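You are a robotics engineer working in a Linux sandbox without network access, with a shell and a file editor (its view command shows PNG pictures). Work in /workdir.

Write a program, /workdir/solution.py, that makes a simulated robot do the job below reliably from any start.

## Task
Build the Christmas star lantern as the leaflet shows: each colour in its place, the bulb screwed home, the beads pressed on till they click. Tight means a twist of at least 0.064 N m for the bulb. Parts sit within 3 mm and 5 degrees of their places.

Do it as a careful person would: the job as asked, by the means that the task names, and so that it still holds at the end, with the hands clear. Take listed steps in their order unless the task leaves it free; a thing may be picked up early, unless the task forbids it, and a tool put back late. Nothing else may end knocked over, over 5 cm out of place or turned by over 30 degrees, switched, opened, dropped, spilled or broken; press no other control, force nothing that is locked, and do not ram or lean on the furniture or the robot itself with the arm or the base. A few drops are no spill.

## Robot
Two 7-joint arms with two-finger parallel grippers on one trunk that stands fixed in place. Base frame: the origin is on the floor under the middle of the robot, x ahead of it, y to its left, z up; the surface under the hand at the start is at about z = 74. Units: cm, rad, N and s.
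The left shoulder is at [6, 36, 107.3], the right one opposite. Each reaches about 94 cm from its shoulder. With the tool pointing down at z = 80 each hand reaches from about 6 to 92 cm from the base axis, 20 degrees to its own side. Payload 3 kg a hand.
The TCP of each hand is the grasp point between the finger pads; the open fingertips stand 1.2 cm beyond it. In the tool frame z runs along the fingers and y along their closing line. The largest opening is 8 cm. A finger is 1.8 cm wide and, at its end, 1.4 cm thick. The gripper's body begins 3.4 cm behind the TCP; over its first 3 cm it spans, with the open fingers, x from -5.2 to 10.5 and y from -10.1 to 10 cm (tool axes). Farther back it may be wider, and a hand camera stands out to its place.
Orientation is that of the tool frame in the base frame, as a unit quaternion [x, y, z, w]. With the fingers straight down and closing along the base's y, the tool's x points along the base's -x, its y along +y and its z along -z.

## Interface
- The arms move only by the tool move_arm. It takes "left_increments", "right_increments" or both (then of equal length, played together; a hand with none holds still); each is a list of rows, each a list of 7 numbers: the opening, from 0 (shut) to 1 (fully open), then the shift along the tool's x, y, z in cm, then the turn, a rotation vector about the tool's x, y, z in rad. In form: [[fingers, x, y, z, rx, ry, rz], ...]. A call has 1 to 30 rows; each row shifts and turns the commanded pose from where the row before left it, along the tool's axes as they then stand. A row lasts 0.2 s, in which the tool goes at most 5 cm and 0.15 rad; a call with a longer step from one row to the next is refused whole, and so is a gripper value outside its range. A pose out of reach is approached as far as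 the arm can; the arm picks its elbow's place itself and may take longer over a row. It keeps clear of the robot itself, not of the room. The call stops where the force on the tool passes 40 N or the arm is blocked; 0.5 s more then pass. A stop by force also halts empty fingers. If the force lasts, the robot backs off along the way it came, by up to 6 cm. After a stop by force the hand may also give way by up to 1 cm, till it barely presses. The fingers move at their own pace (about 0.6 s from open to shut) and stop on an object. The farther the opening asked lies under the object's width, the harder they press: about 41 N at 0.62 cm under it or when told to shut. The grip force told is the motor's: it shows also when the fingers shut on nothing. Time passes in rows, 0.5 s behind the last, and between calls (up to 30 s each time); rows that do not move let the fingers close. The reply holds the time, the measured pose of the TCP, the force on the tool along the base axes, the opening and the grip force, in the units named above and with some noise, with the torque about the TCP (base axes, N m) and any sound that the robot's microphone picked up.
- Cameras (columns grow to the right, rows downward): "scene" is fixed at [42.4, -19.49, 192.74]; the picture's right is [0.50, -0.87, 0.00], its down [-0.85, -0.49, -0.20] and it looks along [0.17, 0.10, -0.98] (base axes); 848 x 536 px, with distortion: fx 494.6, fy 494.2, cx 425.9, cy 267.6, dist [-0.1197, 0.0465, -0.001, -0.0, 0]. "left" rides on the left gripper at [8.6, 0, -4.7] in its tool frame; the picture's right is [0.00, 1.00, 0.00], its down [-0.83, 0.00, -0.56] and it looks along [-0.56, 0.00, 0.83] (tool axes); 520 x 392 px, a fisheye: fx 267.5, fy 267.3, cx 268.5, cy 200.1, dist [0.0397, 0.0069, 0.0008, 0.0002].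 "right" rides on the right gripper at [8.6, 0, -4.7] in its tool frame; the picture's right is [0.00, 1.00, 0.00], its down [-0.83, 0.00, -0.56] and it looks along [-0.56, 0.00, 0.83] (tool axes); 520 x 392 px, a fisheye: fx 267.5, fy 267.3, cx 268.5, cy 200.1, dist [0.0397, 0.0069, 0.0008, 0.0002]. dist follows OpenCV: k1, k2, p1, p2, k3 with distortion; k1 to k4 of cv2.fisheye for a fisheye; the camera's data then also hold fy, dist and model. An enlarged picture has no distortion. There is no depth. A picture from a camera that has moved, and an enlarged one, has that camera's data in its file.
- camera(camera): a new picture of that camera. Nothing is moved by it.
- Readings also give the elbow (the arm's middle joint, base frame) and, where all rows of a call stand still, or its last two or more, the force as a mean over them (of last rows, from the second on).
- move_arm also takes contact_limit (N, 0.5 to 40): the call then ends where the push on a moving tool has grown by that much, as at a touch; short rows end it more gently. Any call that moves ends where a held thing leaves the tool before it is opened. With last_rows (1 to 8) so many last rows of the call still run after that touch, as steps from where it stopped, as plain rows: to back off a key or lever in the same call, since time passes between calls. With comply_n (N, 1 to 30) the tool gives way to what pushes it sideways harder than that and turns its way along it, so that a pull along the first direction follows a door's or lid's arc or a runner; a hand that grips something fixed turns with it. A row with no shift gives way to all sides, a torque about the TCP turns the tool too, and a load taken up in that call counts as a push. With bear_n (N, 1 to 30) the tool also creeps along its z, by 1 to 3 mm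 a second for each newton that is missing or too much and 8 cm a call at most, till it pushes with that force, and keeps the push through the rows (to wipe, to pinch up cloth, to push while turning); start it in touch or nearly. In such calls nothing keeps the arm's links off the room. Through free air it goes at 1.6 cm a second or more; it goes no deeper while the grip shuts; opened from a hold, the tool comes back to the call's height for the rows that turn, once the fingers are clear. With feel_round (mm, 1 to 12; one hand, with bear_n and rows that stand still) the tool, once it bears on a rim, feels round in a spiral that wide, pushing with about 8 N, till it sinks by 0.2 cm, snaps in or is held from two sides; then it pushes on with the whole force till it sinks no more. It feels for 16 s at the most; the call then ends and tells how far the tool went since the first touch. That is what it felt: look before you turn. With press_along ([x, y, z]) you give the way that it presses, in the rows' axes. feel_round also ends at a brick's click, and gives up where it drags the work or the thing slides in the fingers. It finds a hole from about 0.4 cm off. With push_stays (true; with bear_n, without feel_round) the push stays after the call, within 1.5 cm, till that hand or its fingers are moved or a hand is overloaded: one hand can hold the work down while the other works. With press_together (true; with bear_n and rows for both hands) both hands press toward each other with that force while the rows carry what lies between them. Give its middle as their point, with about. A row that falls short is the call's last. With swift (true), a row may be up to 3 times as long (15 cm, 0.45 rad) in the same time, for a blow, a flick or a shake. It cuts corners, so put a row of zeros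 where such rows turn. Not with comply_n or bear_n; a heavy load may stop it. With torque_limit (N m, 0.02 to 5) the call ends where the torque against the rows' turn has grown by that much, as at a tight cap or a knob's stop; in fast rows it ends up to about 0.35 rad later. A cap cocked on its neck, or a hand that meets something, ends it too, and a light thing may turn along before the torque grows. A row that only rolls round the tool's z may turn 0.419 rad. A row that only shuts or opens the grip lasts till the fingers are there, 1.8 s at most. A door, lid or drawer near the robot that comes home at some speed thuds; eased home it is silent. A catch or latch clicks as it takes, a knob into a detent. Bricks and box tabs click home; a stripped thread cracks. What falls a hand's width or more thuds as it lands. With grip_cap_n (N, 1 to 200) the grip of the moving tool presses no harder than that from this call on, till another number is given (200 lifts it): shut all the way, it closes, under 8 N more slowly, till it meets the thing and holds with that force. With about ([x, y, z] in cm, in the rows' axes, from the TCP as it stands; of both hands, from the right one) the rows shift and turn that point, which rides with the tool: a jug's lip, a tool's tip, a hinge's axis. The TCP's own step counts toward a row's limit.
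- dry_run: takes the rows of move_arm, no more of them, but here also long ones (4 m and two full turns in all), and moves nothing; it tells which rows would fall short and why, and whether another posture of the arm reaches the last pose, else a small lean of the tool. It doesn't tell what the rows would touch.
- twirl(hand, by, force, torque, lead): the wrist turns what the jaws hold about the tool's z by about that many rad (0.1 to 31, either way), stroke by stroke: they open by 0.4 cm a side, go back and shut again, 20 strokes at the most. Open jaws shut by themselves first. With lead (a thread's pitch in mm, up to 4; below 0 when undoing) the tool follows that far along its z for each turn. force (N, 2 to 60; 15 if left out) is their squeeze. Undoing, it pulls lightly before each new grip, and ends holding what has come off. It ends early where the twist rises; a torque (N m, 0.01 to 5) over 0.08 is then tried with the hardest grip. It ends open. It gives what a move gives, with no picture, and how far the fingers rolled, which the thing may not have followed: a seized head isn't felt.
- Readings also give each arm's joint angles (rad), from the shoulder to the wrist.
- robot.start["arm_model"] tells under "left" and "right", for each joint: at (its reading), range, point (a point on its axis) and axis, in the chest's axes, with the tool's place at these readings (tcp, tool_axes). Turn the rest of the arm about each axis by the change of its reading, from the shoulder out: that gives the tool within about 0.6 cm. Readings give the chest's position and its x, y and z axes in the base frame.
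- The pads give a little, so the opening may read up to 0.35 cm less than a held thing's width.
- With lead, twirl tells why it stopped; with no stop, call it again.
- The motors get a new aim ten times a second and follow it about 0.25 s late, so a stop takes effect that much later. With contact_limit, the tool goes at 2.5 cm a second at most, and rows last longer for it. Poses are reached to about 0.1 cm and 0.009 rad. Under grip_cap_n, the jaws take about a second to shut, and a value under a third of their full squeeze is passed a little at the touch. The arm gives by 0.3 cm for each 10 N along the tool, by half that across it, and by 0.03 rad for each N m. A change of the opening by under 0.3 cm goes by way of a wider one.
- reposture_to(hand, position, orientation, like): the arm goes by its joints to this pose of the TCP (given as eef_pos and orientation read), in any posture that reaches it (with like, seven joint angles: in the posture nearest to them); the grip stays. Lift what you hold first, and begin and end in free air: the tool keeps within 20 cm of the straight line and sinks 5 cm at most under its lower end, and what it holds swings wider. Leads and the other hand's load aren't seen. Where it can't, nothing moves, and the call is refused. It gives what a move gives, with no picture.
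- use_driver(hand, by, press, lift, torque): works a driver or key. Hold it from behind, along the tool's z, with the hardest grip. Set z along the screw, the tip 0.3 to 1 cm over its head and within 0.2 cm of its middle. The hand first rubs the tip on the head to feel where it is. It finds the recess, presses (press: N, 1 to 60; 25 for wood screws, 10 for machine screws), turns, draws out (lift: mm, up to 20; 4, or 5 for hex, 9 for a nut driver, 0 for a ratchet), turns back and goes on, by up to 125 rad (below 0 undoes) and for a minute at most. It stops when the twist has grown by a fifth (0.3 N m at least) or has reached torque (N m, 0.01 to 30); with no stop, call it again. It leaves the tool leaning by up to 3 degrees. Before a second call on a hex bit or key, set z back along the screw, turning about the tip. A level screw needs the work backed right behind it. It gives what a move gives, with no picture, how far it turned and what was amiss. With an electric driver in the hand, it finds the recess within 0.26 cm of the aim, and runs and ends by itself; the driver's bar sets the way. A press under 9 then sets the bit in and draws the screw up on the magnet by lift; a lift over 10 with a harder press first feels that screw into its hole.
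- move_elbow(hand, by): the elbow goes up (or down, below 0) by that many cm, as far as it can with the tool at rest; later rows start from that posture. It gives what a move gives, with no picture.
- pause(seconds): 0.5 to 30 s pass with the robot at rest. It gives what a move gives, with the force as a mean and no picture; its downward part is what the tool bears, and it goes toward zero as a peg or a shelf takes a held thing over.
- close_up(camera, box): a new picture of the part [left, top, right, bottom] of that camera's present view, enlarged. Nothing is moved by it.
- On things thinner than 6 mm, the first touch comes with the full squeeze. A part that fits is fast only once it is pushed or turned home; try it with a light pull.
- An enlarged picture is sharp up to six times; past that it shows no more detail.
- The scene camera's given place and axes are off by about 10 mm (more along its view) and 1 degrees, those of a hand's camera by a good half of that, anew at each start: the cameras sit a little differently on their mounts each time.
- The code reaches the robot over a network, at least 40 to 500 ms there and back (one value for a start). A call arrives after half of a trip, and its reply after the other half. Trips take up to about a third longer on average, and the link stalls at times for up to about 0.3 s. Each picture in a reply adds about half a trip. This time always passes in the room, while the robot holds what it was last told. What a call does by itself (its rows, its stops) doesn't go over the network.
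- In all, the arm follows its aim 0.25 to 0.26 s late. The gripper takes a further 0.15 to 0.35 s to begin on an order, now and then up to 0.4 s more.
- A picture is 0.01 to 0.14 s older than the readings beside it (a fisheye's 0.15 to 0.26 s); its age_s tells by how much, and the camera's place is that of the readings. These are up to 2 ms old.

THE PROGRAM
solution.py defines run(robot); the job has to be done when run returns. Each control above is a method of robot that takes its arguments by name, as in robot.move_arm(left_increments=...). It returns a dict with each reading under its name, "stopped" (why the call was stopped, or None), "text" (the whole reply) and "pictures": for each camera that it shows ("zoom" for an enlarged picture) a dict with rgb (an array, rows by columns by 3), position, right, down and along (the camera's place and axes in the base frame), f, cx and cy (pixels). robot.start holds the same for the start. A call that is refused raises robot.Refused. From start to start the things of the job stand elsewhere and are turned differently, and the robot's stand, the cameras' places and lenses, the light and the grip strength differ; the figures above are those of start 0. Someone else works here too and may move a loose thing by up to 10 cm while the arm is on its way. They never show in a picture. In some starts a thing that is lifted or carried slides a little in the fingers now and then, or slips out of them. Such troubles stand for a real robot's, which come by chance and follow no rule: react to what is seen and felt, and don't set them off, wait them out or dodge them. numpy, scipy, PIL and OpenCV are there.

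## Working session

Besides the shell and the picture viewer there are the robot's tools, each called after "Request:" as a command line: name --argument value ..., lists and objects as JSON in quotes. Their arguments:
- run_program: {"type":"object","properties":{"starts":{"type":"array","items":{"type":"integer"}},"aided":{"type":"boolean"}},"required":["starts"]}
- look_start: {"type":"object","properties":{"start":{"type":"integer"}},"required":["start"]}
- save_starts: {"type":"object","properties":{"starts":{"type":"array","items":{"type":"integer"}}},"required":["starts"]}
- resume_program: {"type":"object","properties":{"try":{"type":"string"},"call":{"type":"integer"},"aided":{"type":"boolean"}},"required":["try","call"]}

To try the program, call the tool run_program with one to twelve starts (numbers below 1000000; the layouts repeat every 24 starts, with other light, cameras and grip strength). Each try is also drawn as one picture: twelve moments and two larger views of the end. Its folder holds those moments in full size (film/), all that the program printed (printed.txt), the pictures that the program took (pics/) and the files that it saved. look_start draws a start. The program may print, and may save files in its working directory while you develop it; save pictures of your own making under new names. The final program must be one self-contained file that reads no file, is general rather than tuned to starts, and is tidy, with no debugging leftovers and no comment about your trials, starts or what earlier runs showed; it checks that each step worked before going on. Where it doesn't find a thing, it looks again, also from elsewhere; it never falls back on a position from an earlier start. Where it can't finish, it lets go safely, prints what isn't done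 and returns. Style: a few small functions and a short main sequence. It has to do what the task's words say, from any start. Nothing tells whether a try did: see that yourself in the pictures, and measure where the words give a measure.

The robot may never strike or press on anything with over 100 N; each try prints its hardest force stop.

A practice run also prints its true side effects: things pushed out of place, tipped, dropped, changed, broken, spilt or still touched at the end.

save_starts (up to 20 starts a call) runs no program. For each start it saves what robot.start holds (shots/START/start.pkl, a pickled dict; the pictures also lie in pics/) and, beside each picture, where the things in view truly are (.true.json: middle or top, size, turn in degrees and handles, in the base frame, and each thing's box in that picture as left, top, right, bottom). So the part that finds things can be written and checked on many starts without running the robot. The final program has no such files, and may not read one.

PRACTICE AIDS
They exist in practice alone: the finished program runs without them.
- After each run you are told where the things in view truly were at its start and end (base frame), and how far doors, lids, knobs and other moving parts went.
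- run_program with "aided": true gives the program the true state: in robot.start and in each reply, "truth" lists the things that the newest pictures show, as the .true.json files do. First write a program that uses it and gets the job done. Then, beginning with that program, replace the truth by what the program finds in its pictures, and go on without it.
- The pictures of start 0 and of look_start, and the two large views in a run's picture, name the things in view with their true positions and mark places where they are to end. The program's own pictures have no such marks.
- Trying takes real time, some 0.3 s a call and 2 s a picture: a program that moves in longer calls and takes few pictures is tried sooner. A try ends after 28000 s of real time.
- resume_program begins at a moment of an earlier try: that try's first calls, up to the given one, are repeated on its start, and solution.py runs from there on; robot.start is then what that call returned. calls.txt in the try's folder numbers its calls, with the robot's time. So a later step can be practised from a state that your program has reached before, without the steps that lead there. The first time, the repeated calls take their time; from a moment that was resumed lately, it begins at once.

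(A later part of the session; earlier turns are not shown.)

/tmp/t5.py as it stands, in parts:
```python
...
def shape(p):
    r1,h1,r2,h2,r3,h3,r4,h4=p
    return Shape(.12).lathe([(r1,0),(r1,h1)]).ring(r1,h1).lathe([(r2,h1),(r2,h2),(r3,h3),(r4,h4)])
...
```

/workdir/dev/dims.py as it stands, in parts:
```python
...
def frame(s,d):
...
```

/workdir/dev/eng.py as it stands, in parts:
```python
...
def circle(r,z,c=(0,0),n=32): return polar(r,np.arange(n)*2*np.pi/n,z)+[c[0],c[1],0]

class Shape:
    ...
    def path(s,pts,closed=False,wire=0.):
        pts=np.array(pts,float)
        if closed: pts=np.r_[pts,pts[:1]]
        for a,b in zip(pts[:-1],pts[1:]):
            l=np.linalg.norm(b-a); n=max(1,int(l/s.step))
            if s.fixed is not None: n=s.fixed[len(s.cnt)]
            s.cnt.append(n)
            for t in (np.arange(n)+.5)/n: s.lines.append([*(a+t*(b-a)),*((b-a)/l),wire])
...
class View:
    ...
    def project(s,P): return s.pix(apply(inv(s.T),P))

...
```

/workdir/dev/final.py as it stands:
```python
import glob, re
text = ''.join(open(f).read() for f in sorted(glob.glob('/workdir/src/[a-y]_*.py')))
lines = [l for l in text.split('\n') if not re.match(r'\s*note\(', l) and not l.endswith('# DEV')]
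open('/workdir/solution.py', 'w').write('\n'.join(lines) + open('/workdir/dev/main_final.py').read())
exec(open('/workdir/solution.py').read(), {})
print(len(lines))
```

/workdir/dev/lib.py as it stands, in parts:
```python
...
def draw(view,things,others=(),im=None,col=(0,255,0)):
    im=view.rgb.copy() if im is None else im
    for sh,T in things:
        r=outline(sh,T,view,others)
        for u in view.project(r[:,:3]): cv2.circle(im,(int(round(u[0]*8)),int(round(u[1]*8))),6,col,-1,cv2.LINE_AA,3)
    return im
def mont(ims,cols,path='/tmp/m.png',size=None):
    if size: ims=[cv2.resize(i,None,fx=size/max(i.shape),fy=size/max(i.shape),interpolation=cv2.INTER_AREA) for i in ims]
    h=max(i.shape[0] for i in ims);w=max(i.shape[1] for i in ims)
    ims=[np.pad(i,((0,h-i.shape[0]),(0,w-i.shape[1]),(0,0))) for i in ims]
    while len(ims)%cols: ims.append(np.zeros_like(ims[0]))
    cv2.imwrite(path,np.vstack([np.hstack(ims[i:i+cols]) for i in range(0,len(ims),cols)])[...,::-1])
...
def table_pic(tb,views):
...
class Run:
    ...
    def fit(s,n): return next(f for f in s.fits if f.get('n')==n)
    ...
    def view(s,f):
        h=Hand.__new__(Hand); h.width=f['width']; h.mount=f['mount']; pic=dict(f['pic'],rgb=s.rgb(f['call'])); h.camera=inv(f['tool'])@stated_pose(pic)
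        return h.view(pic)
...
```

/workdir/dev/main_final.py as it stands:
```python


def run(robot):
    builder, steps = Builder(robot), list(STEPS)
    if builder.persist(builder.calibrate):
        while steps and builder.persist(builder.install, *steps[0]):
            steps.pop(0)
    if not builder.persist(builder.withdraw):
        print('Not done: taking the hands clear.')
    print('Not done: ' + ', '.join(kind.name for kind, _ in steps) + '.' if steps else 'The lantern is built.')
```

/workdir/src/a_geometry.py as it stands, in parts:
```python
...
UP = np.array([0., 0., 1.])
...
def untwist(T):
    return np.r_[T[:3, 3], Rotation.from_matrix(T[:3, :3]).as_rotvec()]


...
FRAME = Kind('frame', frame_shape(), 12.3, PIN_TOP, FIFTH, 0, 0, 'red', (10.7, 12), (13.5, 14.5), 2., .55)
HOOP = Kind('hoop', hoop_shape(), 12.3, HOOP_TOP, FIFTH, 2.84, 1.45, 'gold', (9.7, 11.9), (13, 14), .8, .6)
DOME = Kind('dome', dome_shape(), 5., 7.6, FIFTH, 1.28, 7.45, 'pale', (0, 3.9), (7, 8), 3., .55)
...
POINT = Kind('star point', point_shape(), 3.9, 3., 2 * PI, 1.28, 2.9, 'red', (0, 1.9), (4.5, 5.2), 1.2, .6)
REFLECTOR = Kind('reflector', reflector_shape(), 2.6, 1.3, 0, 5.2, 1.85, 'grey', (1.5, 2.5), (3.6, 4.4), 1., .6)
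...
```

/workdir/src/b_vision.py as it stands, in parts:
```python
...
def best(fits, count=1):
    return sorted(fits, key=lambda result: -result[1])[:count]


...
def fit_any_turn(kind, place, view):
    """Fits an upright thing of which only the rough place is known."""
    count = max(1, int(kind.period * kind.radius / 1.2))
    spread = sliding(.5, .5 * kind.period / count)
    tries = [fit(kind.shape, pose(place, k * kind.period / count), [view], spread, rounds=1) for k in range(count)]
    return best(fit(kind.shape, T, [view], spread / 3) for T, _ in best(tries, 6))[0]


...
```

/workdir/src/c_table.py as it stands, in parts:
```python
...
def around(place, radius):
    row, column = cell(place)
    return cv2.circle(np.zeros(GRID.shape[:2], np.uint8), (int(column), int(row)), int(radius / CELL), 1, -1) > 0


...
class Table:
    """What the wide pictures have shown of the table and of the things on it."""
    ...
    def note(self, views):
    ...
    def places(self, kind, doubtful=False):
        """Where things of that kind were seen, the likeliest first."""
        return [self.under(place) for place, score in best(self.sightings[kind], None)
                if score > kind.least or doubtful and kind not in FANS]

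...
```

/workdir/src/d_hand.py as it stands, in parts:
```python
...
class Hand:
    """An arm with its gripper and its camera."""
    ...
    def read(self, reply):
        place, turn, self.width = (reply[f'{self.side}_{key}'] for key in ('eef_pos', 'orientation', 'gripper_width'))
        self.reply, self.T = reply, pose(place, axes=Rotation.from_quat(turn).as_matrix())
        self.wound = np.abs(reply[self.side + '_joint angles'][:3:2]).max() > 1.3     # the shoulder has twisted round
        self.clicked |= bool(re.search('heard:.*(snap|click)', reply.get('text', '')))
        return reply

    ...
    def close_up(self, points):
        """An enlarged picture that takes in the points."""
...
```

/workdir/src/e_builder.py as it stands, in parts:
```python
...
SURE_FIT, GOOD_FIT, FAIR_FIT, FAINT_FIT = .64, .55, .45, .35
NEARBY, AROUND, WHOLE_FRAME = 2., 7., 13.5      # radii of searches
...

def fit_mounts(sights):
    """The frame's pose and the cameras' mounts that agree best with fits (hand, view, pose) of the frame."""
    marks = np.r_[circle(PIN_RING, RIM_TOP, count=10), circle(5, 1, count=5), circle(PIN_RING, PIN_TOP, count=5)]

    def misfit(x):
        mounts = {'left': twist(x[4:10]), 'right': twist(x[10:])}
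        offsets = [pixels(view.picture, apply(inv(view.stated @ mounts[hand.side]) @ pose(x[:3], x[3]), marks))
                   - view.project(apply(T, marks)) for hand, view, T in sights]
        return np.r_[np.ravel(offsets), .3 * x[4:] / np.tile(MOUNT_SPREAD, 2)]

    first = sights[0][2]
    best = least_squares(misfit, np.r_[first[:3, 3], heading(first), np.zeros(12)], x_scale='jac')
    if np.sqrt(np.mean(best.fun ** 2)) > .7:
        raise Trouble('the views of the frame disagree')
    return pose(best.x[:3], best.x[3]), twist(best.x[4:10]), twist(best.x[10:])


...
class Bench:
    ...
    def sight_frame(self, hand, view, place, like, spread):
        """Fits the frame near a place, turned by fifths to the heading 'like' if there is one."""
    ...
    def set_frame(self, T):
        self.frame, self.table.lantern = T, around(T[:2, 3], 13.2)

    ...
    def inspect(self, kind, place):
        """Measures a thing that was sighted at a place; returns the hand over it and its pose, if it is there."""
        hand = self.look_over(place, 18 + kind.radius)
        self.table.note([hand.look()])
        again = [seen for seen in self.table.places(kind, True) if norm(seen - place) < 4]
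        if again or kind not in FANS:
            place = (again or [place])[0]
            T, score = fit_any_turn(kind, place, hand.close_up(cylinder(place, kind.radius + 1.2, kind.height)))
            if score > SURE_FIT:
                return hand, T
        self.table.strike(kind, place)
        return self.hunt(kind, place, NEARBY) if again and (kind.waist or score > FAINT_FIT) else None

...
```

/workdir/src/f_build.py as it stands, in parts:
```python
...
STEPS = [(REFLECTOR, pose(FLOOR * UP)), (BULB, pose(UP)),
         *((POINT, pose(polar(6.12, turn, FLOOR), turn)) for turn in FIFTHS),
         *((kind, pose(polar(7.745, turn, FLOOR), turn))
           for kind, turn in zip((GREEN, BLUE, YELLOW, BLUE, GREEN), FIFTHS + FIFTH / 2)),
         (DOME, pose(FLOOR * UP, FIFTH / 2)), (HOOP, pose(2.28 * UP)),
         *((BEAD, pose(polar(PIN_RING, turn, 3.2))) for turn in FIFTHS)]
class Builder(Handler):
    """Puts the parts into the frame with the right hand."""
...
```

View /tmp/ends38.png

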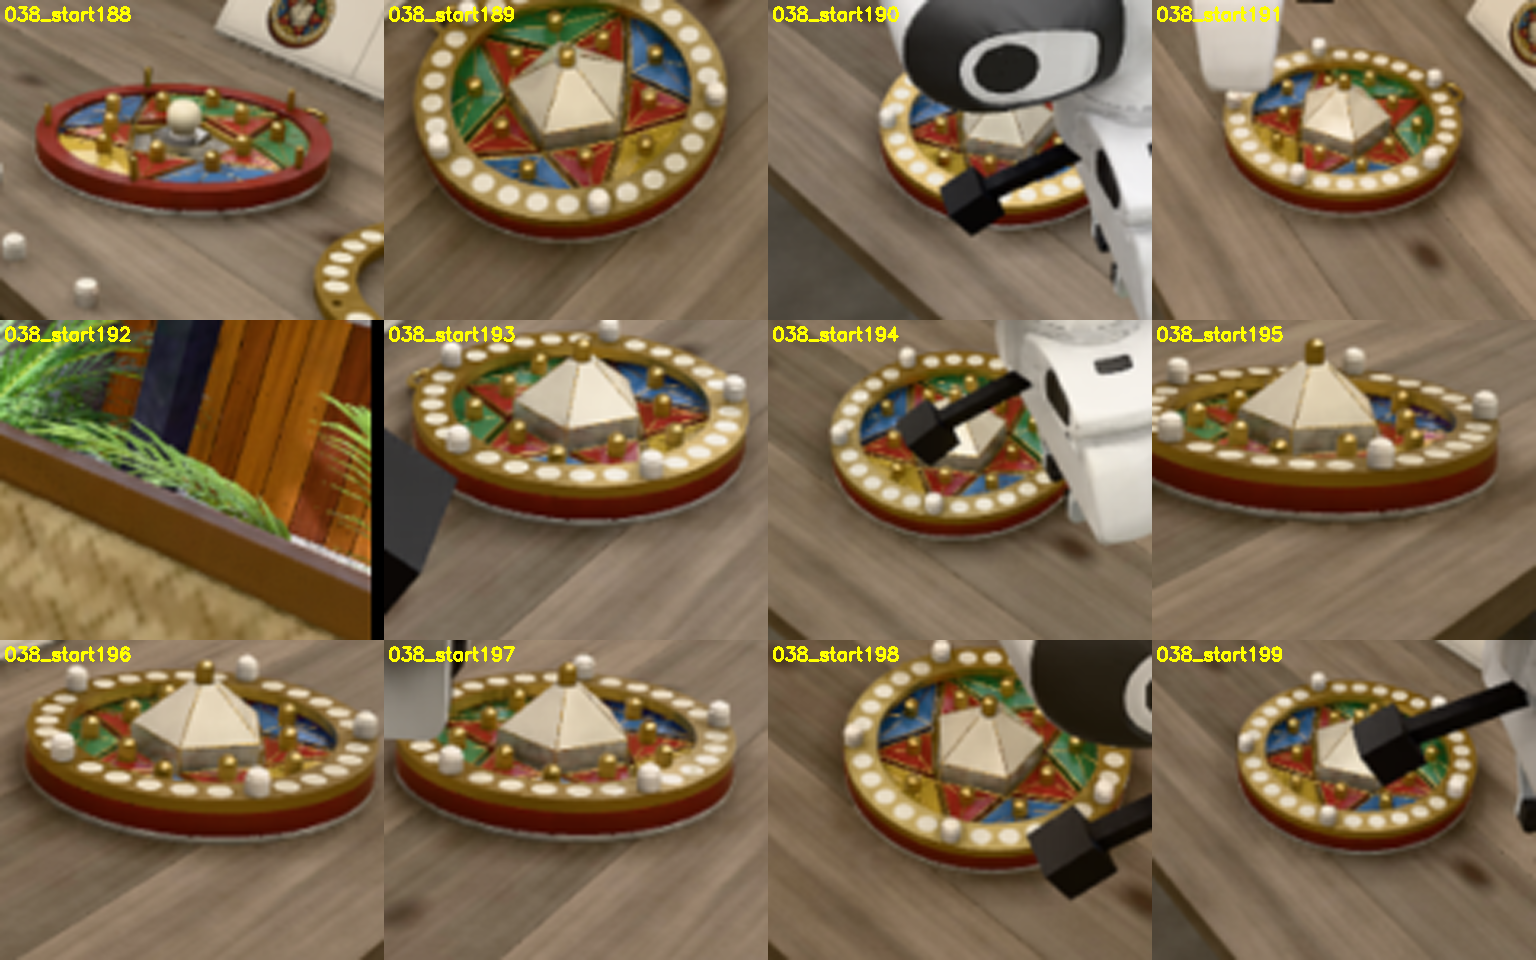

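View /workdir/runs/038_start188/film.png

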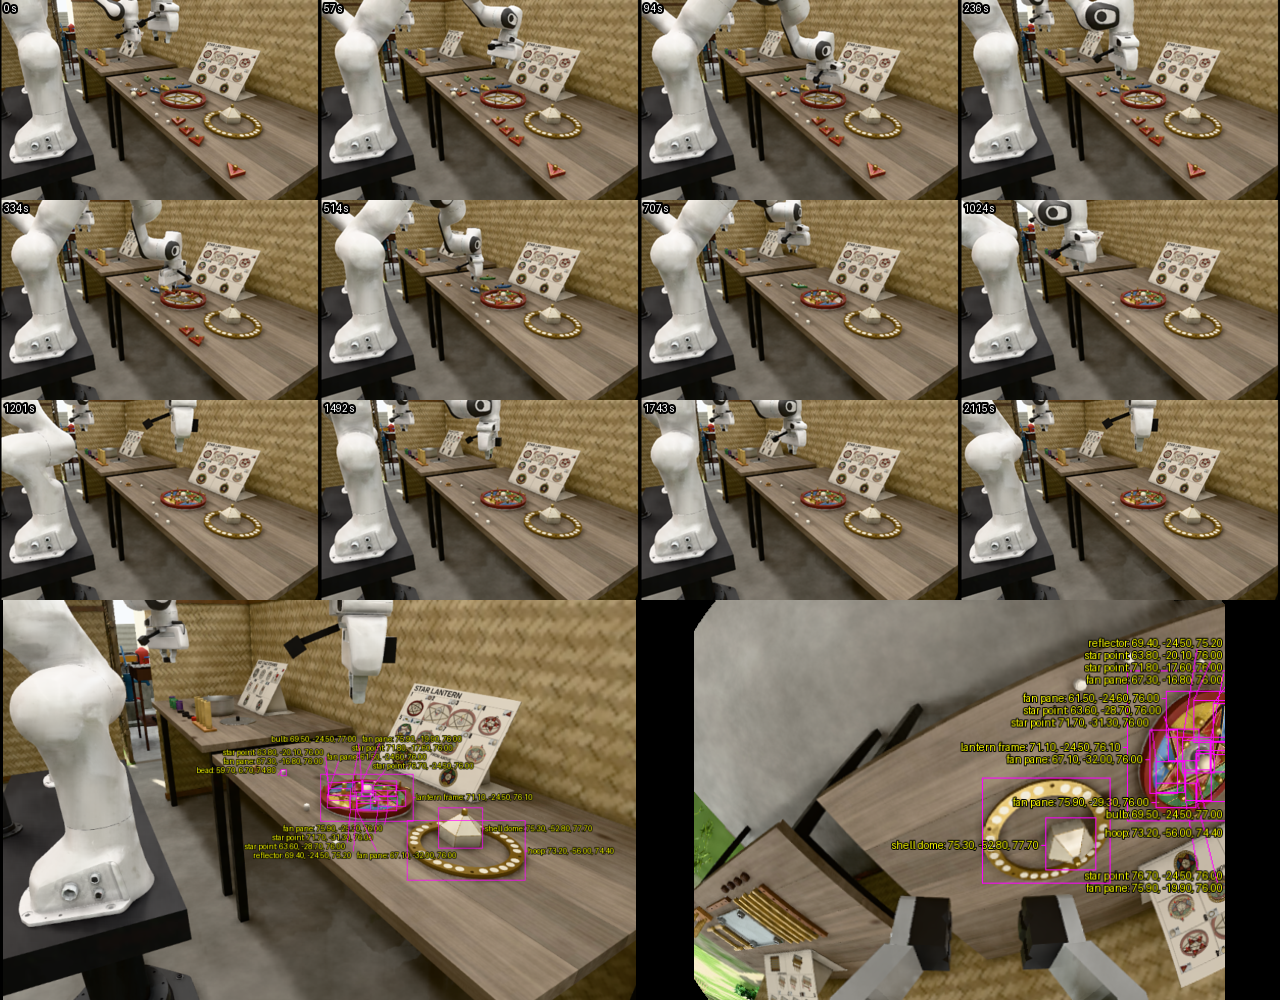

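```bash
cd /workdir && cat > dev/replay.py <<'E'
exec(open('/workdir/dev/lib.py').read())
st=pickle.load(open('/workdir/shots/0/start.pkl','rb'))
class R: start=st
HAND=Hand(R,'right')
def files(run): return sorted((f for f in glob.glob(f'/workdir/runs/{run}/pics/*.png') if not os.path.basename(f).startswith('000')),key=lambda f:int(os.path.basename(f).split('_')[0]))
def load(f,width=8.):
    pic=json.load(open(f[:-3]+'json')); pic['rgb']=cv2.imread(f)[...,::-1].copy(); HAND.width=width
    return HAND.view(pic)
E
python3 - <<'E'
exec(open('/workdir/dev/replay.py').read())
F=files('038_start188')
t=Table(); t.note([load(f) for f in F[:6]])
show=lambda:print({k.name:[(p.round(1),round(float(s),2)) for p,s in t.sightings[k]] for k in (DOME,HOOP,FRAME)})
show(); ims=[table_pic(t,[load(f) for f in F[:6]])[:,100:540]]
t.lantern=around((69.5,-24.5),13.2)
for i in range(6,83):
    if 'zoom' not in F[i]: t.note([load(F[i],2.3)])
show()
t.note([load(F[83],2.3)]); show()
for i in (83,84,92,93,100,101): ims.append(cv2.imread(F[i])[...,::-1])
for i in (84,93,101):
    v=load(F[i],2.3)
    for p in [*t.places(DOME,True)[:1],np.array([75.4,-52.5,74.])]:
        T,s=fit_any_turn(DOME,p,v); print(i,p,untwist(T),s, fit(DOME.shape,T,[v],np.array([.4,.4,.6,.02,.02,.03]))[1])
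    if i==84: ims.append(draw(v,[(DOME.shape,T)]))
mont(ims,4,size=400)
E
```

```text
{'dome': [(array([ 73.5, -52.7]), 0.76)], 'hoop': [(array([ 72.2, -55.2]), 0.96)], 'frame': [(array([ 68.1, -23.1]), 0.92)]}
{'dome': [(array([ 73.5, -52.7]), 0.76)], 'hoop': [(array([ 72.2, -55.2]), 0.96)], 'frame': [(array([ 68.7, -24.6]), 0.91)]}
{'dome': [(array([ 73.6, -53.3]), 0.68)], 'hoop': [(array([ 72.6, -54.9]), 0.96)], 'frame': [(array([ 68.7, -24.6]), 0.91)]}
84 [ 73.571 -53.295  74.   ] [ 74.943 -52.014  73.999  -0.      0.     -0.139] 0.24443193041809225 0.8772163949424785
84 [ 75.4 -52.5  74. ] [ 75.323 -51.586  74.009   0.     -0.      1.11 ] 0.43062418091088744 0.8756505680057081
93 [ 73.571 -53.295  74.   ] [ 74.869 -52.041  73.998  -0.      0.     -0.147] 0.2489201601753289 0.8867601511549335
93 [ 75.4 -52.5  74. ] [ 75.275 -51.576  74.004  -0.     -0.      1.111] 0.40274002794316144 0.8883569347276006
101 [ 73.571 -53.295  74.   ] [ 74.841 -52.038  74.      0.      0.     -0.143] 0.2366815179026352 0.8303079743038984
101 [ 75.4 -52.5  74. ] [ 75.23  -51.567  74.008   0.     -0.     -0.142] 0.4065158149549872 0.8373097718173569
```

View /tmp/m.png

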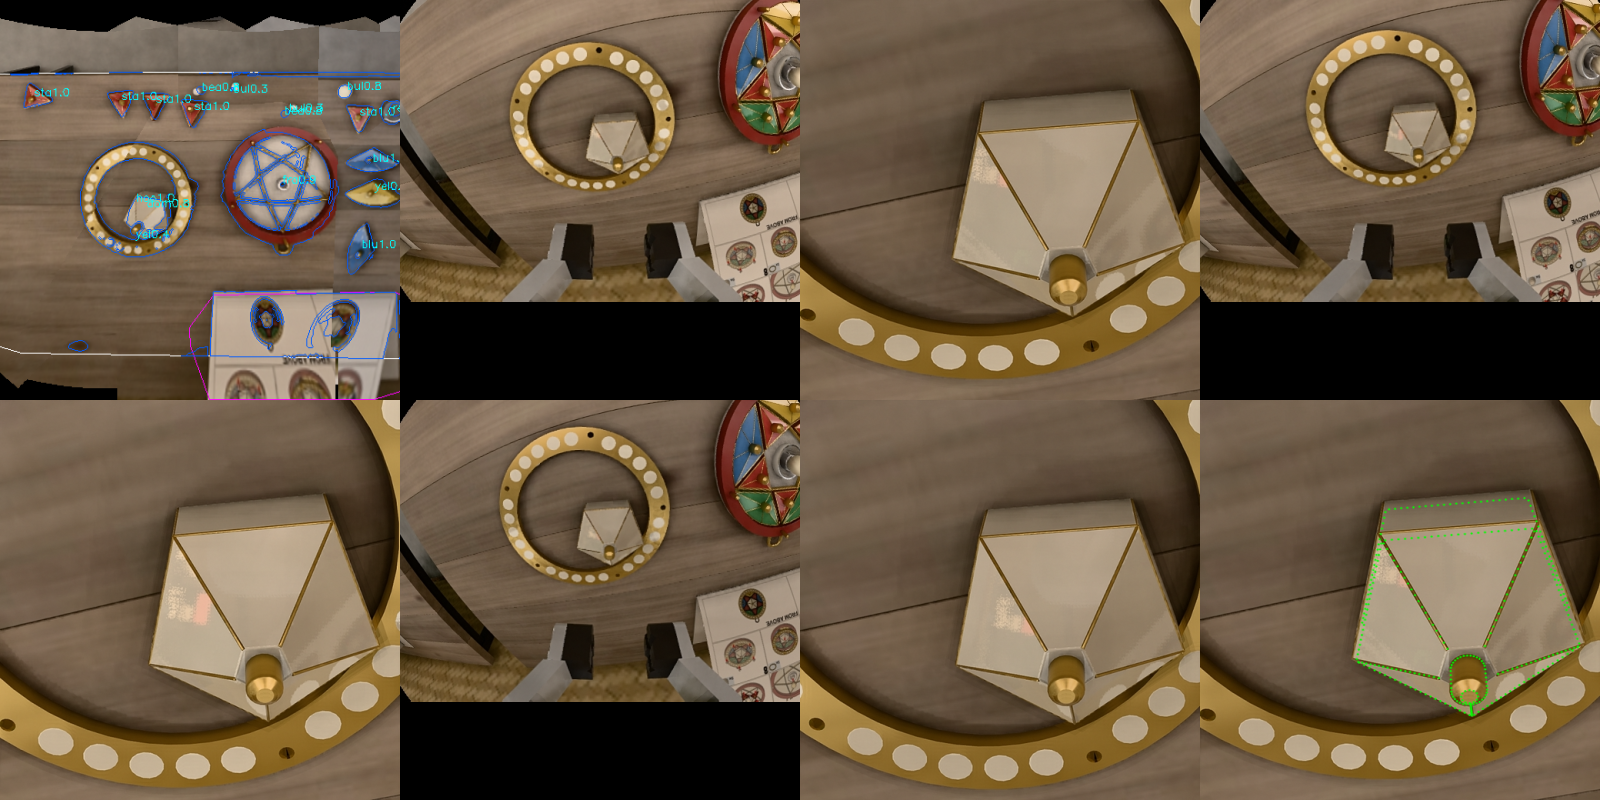

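```bash
cd /workdir && python3 - <<'E'
def sub(path, old, new):
    s = open(path).read(); assert s.count(old) == 1, (path, old); open(path, 'w').write(s.replace(old, new))
sub('src/e_builder.py', '''def fit_mounts(sights):
''', '''def fit_round_about(kind, place, view):
    """Fits an upright thing at a place; a wide one, whose shaded side may not have been spotted, also round it."""
    found = fit_any_turn(kind, place, view)
    for shift in circle(NEARBY, 0, count=6):
        if found[1] <= SURE_FIT and kind.radius > NEARBY:
            found = best([found, fit_any_turn(kind, place + shift, view)])[0]
    return found


def fit_mounts(sights):
''')
sub('src/e_builder.py', "T, score = fit_any_turn(kind, place, hand.close_up(", "T, score = fit_round_about(kind, place, hand.close_up(")
E
cat >> dev/replay.py <<'E'
def calibrated(run):
    F=files(run); b=Builder(R); b.table.note([load(f) for f in F[:6]])
    place=b.table.places(FRAME)[0]; spread=np.array([.5,.5,.8,.02,.02,.02]); HAND.mount=np.eye(4)
    s=[b.sight_frame(b.left,load(F[6]),place,None,spread)]
    s+=[b.sight_frame(b.right,load(f),place,s[0][2],spread) for f in F[7:10]]
    frame,b.left.mount,b.right.mount=fit_mounts(s); b.table.level=frame[2,3]; b.set_frame(frame)
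    return F,b
E
cat > dev/dome188.py <<'E'
exec(open('/workdir/dev/replay.py').read())
F,b=calibrated('038_start188'); HAND.mount=b.right.mount; t=b.table
for i in (83,92,100):
    t.note([load(F[i],2.3)]); p=t.places(DOME,True)[0]; v=load(F[i+1],2.3)
    for f in (fit_any_turn,fit_round_about):
        t0=time.time(); T,s=f(DOME,p,v); print(i,f.__name__,p,T[:3,3],round(s,2),round(time.time()-t0,1))
truth=T[:3,3]
for r in (1.,1.5,2,2.5,3,3.5):
    print(r,[[round(f(DOME,truth+d,v)[1],2) for d in circle(r,0,count=5)] for f in (fit_any_turn,fit_round_about)])
for k in (GREEN,POINT,REFLECTOR):
    t0=time.time(); print('wrong kind',k.name,round(fit_round_about(k,truth,v)[1],2),round(time.time()-t0,1))
E
python3 dev/dome188.py
```

```text
83 fit_any_turn [ 73.981 -54.463  74.058] [ 74.883 -53.715  74.059] 0.12 0.2
83 fit_round_about [ 73.981 -54.463  74.058] [ 75.747 -52.614  74.067] 0.87 0.3
92 fit_any_turn [ 73.894 -54.306  74.058] [ 74.679 -52.818  74.061] 0.21 0.1
92 fit_round_about [ 73.894 -54.306  74.058] [ 75.722 -52.618  74.068] 0.89 0.3
100 fit_any_turn [ 73.936 -54.252  74.058] [ 73.885 -52.962  74.06 ] 0.12 0.2
100 fit_round_about [ 73.936 -54.252  74.058] [ 75.749 -52.578  74.065] 0.89 0.3
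1.0 [[np.float64(0.89), np.float64(0.89), np.float64(0.89), np.float64(0.89), np.float64(0.89)], [np.float64(0.89), np.float64(0.89), np.float64(0.89), np.float64(0.89), np.float64(0.89)]]
1.5 [[np.float64(0.89), np.float64(0.89), np.float64(0.89), np.float64(0.89), np.float64(0.89)], [np.float64(0.89), np.float64(0.89), np.float64(0.89), np.float64(0.89), np.float64(0.89)]]
2 [[np.float64(0.89), np.float64(0.23), np.float64(0.89), np.float64(0.89), np.float64(0.89)], [np.float64(0.89), np.float64(0.89), np.float64(0.89), np.float64(0.89), np.float64(0.89)]]
2.5 [[np.float64(0.25), np.float64(0.2), np.float64(0.17), np.float64(0.23), np.float64(0.17)], [np.float64(0.88), np.float64(0.89), np.float64(0.89), np.float64(0.89), np.float64(0.88)]]
3 [[np.float64(0.18), np.float64(0.21), np.float64(0.13), np.float64(0.11), np.float64(0.13)], [np.float64(0.89), np.float64(0.89), np.float64(0.89), np.float64(0.89), np.float64(0.89)]]
3.5 [[np.float64(0.16), np.float64(0.25), np.float64(0.13), np.float64(0.11), np.float64(0.14)], [np.float64(0.89), np.float64(0.89), np.float64(0.89), np.float64(0.89), np.float64(0.89)]]
wrong kind green fan pane 0.23 4.8
wrong kind star point 0.27 2.7
wrong kind reflector 0.14 0.2
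```

```bash
cd /workdir && cat > dev/margins.py <<'E'
exec(open('/workdir/dev/replay.py').read())
for run in sys.argv[1:]:
    HAND.mount=np.eye(4)
    F,b=calibrated(run); t=b.table; out=[]; step=0; kinds=[k for k,_ in STEPS]
    wide=[i for i in range(10,len(F)) if 'zoom' not in F[i]]+[len(F)]
    for i,j in zip(wide,wide[1:]):
        if j-i<2 or step>18: continue
        HAND.mount=b.left.mount if 'left' in F[i] else b.right.mount
        kind=kinds[step]; v=load(F[i+1],2.3); t.note([load(F[i],2.3)])
        h,w=v.rgb.shape[:2]; ps=t.places(kind,True)
        p=min(ps,key=lambda p:norm(v.project(p+kind.height/2*UP)-[w/2,h/2]))
        T,s=fit_any_turn(kind,p,v); out.append(f'{kind.name[:3]}:{norm(T[:2,3]-p[:2]):.1f}/{s:.2f}')
        step+=j-i>=5
    print(run[-3:],' '.join(out),flush=True)
E
(timeout 500 python3 dev/margins.py 038_start189 038_start190 038_start191 038_start194 > /tmp/a.txt 2>&1 &
timeout 500 python3 dev/margins.py 038_start195 038_start196 038_start197 038_start199 > /tmp/b.txt 2>&1; wait); cat /tmp/a.txt /tmp/b.txt
```

```text
189 ref:0.2/0.86 bul:0.2/0.78 sta:0.6/0.88 sta:0.7/0.88 sta:0.6/0.89 sta:0.5/0.88 sta:0.6/0.87 gre:0.4/0.79 blu:0.4/0.80 yel:0.6/0.83 blu:0.6/0.87 gre:0.7/0.82 gre:0.5/0.81 dom:1.0/0.90 hoo:0.2/0.97 bea:0.2/0.78 bea:0.2/0.80 bea:0.2/0.79 bea:0.2/0.79 bea:0.1/0.80
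190 ref:0.1/0.83 ref:0.1/0.84 bul:0.1/0.78 sta:0.6/0.88 sta:0.5/0.85 sta:0.4/0.88 sta:0.6/0.87 sta:0.6/0.83 gre:0.6/0.87 gre:0.1/0.88 blu:1.2/0.80 blu:1.0/0.77 yel:0.5/0.83 yel:0.8/0.80 blu:0.7/0.84 gre:0.5/0.76 gre:0.9/0.84 dom:1.2/0.91 hoo:0.1/0.98 bea:0.1/0.80 bea:0.2/0.79 bea:0.1/0.79 bea:0.1/0.79 bea:0.1/0.79 bea:0.1/0.80
191 ref:0.4/0.85 bul:0.1/0.81 sta:0.5/0.89 sta:0.5/0.88 sta:0.6/0.80 sta:0.1/0.88 sta:0.6/0.88 gre:0.8/0.83 gre:1.4/0.82 blu:1.0/0.86 blu:0.6/0.80 yel:0.1/0.82 blu:0.6/0.87 gre:0.6/0.89 dom:0.8/0.89 hoo:0.1/0.98 bea:0.2/0.80 bea:0.3/0.79 bea:0.1/0.79 bea:0.1/0.78 bea:0.2/0.79
194 ref:0.2/0.84 bul:0.1/0.80 sta:0.6/0.87 sta:0.5/0.88 sta:0.6/0.86 sta:0.5/0.88 sta:0.6/0.89 gre:0.9/0.83 gre:0.3/0.73 blu:0.6/0.87 yel:0.6/0.78 blu:1.2/0.80 blu:0.5/0.83 gre:0.6/0.82 gre:0.8/0.84 dom:0.6/0.90 hoo:0.1/0.98 bea:0.3/0.77 bea:0.1/0.78 bea:0.1/0.78 bea:0.3/0.79 bea:0.1/0.77
195 ref:0.2/0.87 bul:0.1/0.80 bul:0.2/0.81 sta:0.3/0.87 sta:0.5/0.80 sta:0.7/0.87 sta:0.6/0.88 sta:0.7/0.88 gre:0.5/0.85 gre:0.6/0.88 blu:0.7/0.83 yel:0.7/0.76 blu:0.8/0.80 blu:0.6/0.80 gre:0.4/0.75 gre:0.8/0.83 dom:1.2/0.91 hoo:0.3/0.96 bea:0.2/0.78 bea:0.2/0.79 bea:0.1/0.79 bea:0.2/0.79 bea:0.3/0.79 bea:0.1/0.78
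196 ref:0.1/0.86 ref:0.2/0.85 bul:0.0/0.81 sta:0.6/0.90 sta:0.7/0.88 sta:0.6/0.88 sta:0.5/0.84 sta:0.5/0.88 gre:0.8/0.83 gre:0.4/0.86 blu:0.7/0.83 yel:0.7/0.79 yel:1.2/0.77 blu:0.3/0.86 blu:0.7/0.87 gre:0.4/0.80 gre:0.8/0.84 dom:1.7/0.88 hoo:0.1/0.98 bea:0.2/0.79 bea:0.1/0.78 bea:0.1/0.79 bea:0.2/0.78 bea:0.1/0.79
197 ref:0.1/0.85 ref:0.1/0.87 bul:0.1/0.80 sta:0.8/0.87 sta:0.6/0.88 sta:0.5/0.87 sta:0.6/0.88 sta:0.5/0.85 sta:0.4/0.89 gre:0.6/0.80 gre:0.5/0.86 blu:0.8/0.82 yel:0.2/0.84 yel:0.8/0.81 blu:0.2/0.87 blu:0.5/0.80 gre:0.4/0.78 gre:0.6/0.82 dom:1.9/0.90 hoo:0.0/0.98 bea:0.2/0.80 bea:0.2/0.77 bea:0.1/0.80 bea:0.1/0.79 bea:0.2/0.80
199 ref:0.2/0.83 ref:0.2/0.83 bul:0.1/0.76 bul:0.3/0.82 sta:0.6/0.88 sta:0.8/0.79 sta:0.6/0.88 sta:0.6/0.86 sta:0.4/0.88 gre:0.7/0.81 gre:0.6/0.78 blu:0.3/0.87 yel:0.7/0.82 blu:1.1/0.77 blu:0.7/0.80 gre:0.8/0.82 dom:0.8/0.87 hoo:0.1/0.98 bea:0.1/0.77 bea:0.1/0.78 bea:0.3/0.79 bea:0.1/0.79 bea:0.1/0.79 bea:0.3/0.81 bea:0.1/0.79
```

```bash
cd /workdir && python3 dev/final.py && diff dev/final_038.py solution.py; cp solution.py dev/final_039.py; md5sum solution.py
```

```text
1487
852a853,861
> def fit_round_about(kind, place, view):
>     """Fits an upright thing at a place; a wide one, whose shaded side may not have been spotted, also round it."""
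>     found = fit_any_turn(kind, place, view)
>     for shift in circle(NEARBY, 0, count=6):
>         if found[1] <= SURE_FIT and kind.radius > NEARBY:
>             found = best([found, fit_any_turn(kind, place + shift, view)])[0]
>     return found
> 
> 
1081c1090
<             T, score = fit_any_turn(kind, place, hand.close_up(cylinder(place, kind.radius + 1.2, kind.height)))
---
>             T, score = fit_round_about(kind, place, hand.close_up(cylinder(place, kind.radius + 1.2, kind.height)))
84faa5f00afe30b34b14fbfb9db87981  solution.py
```

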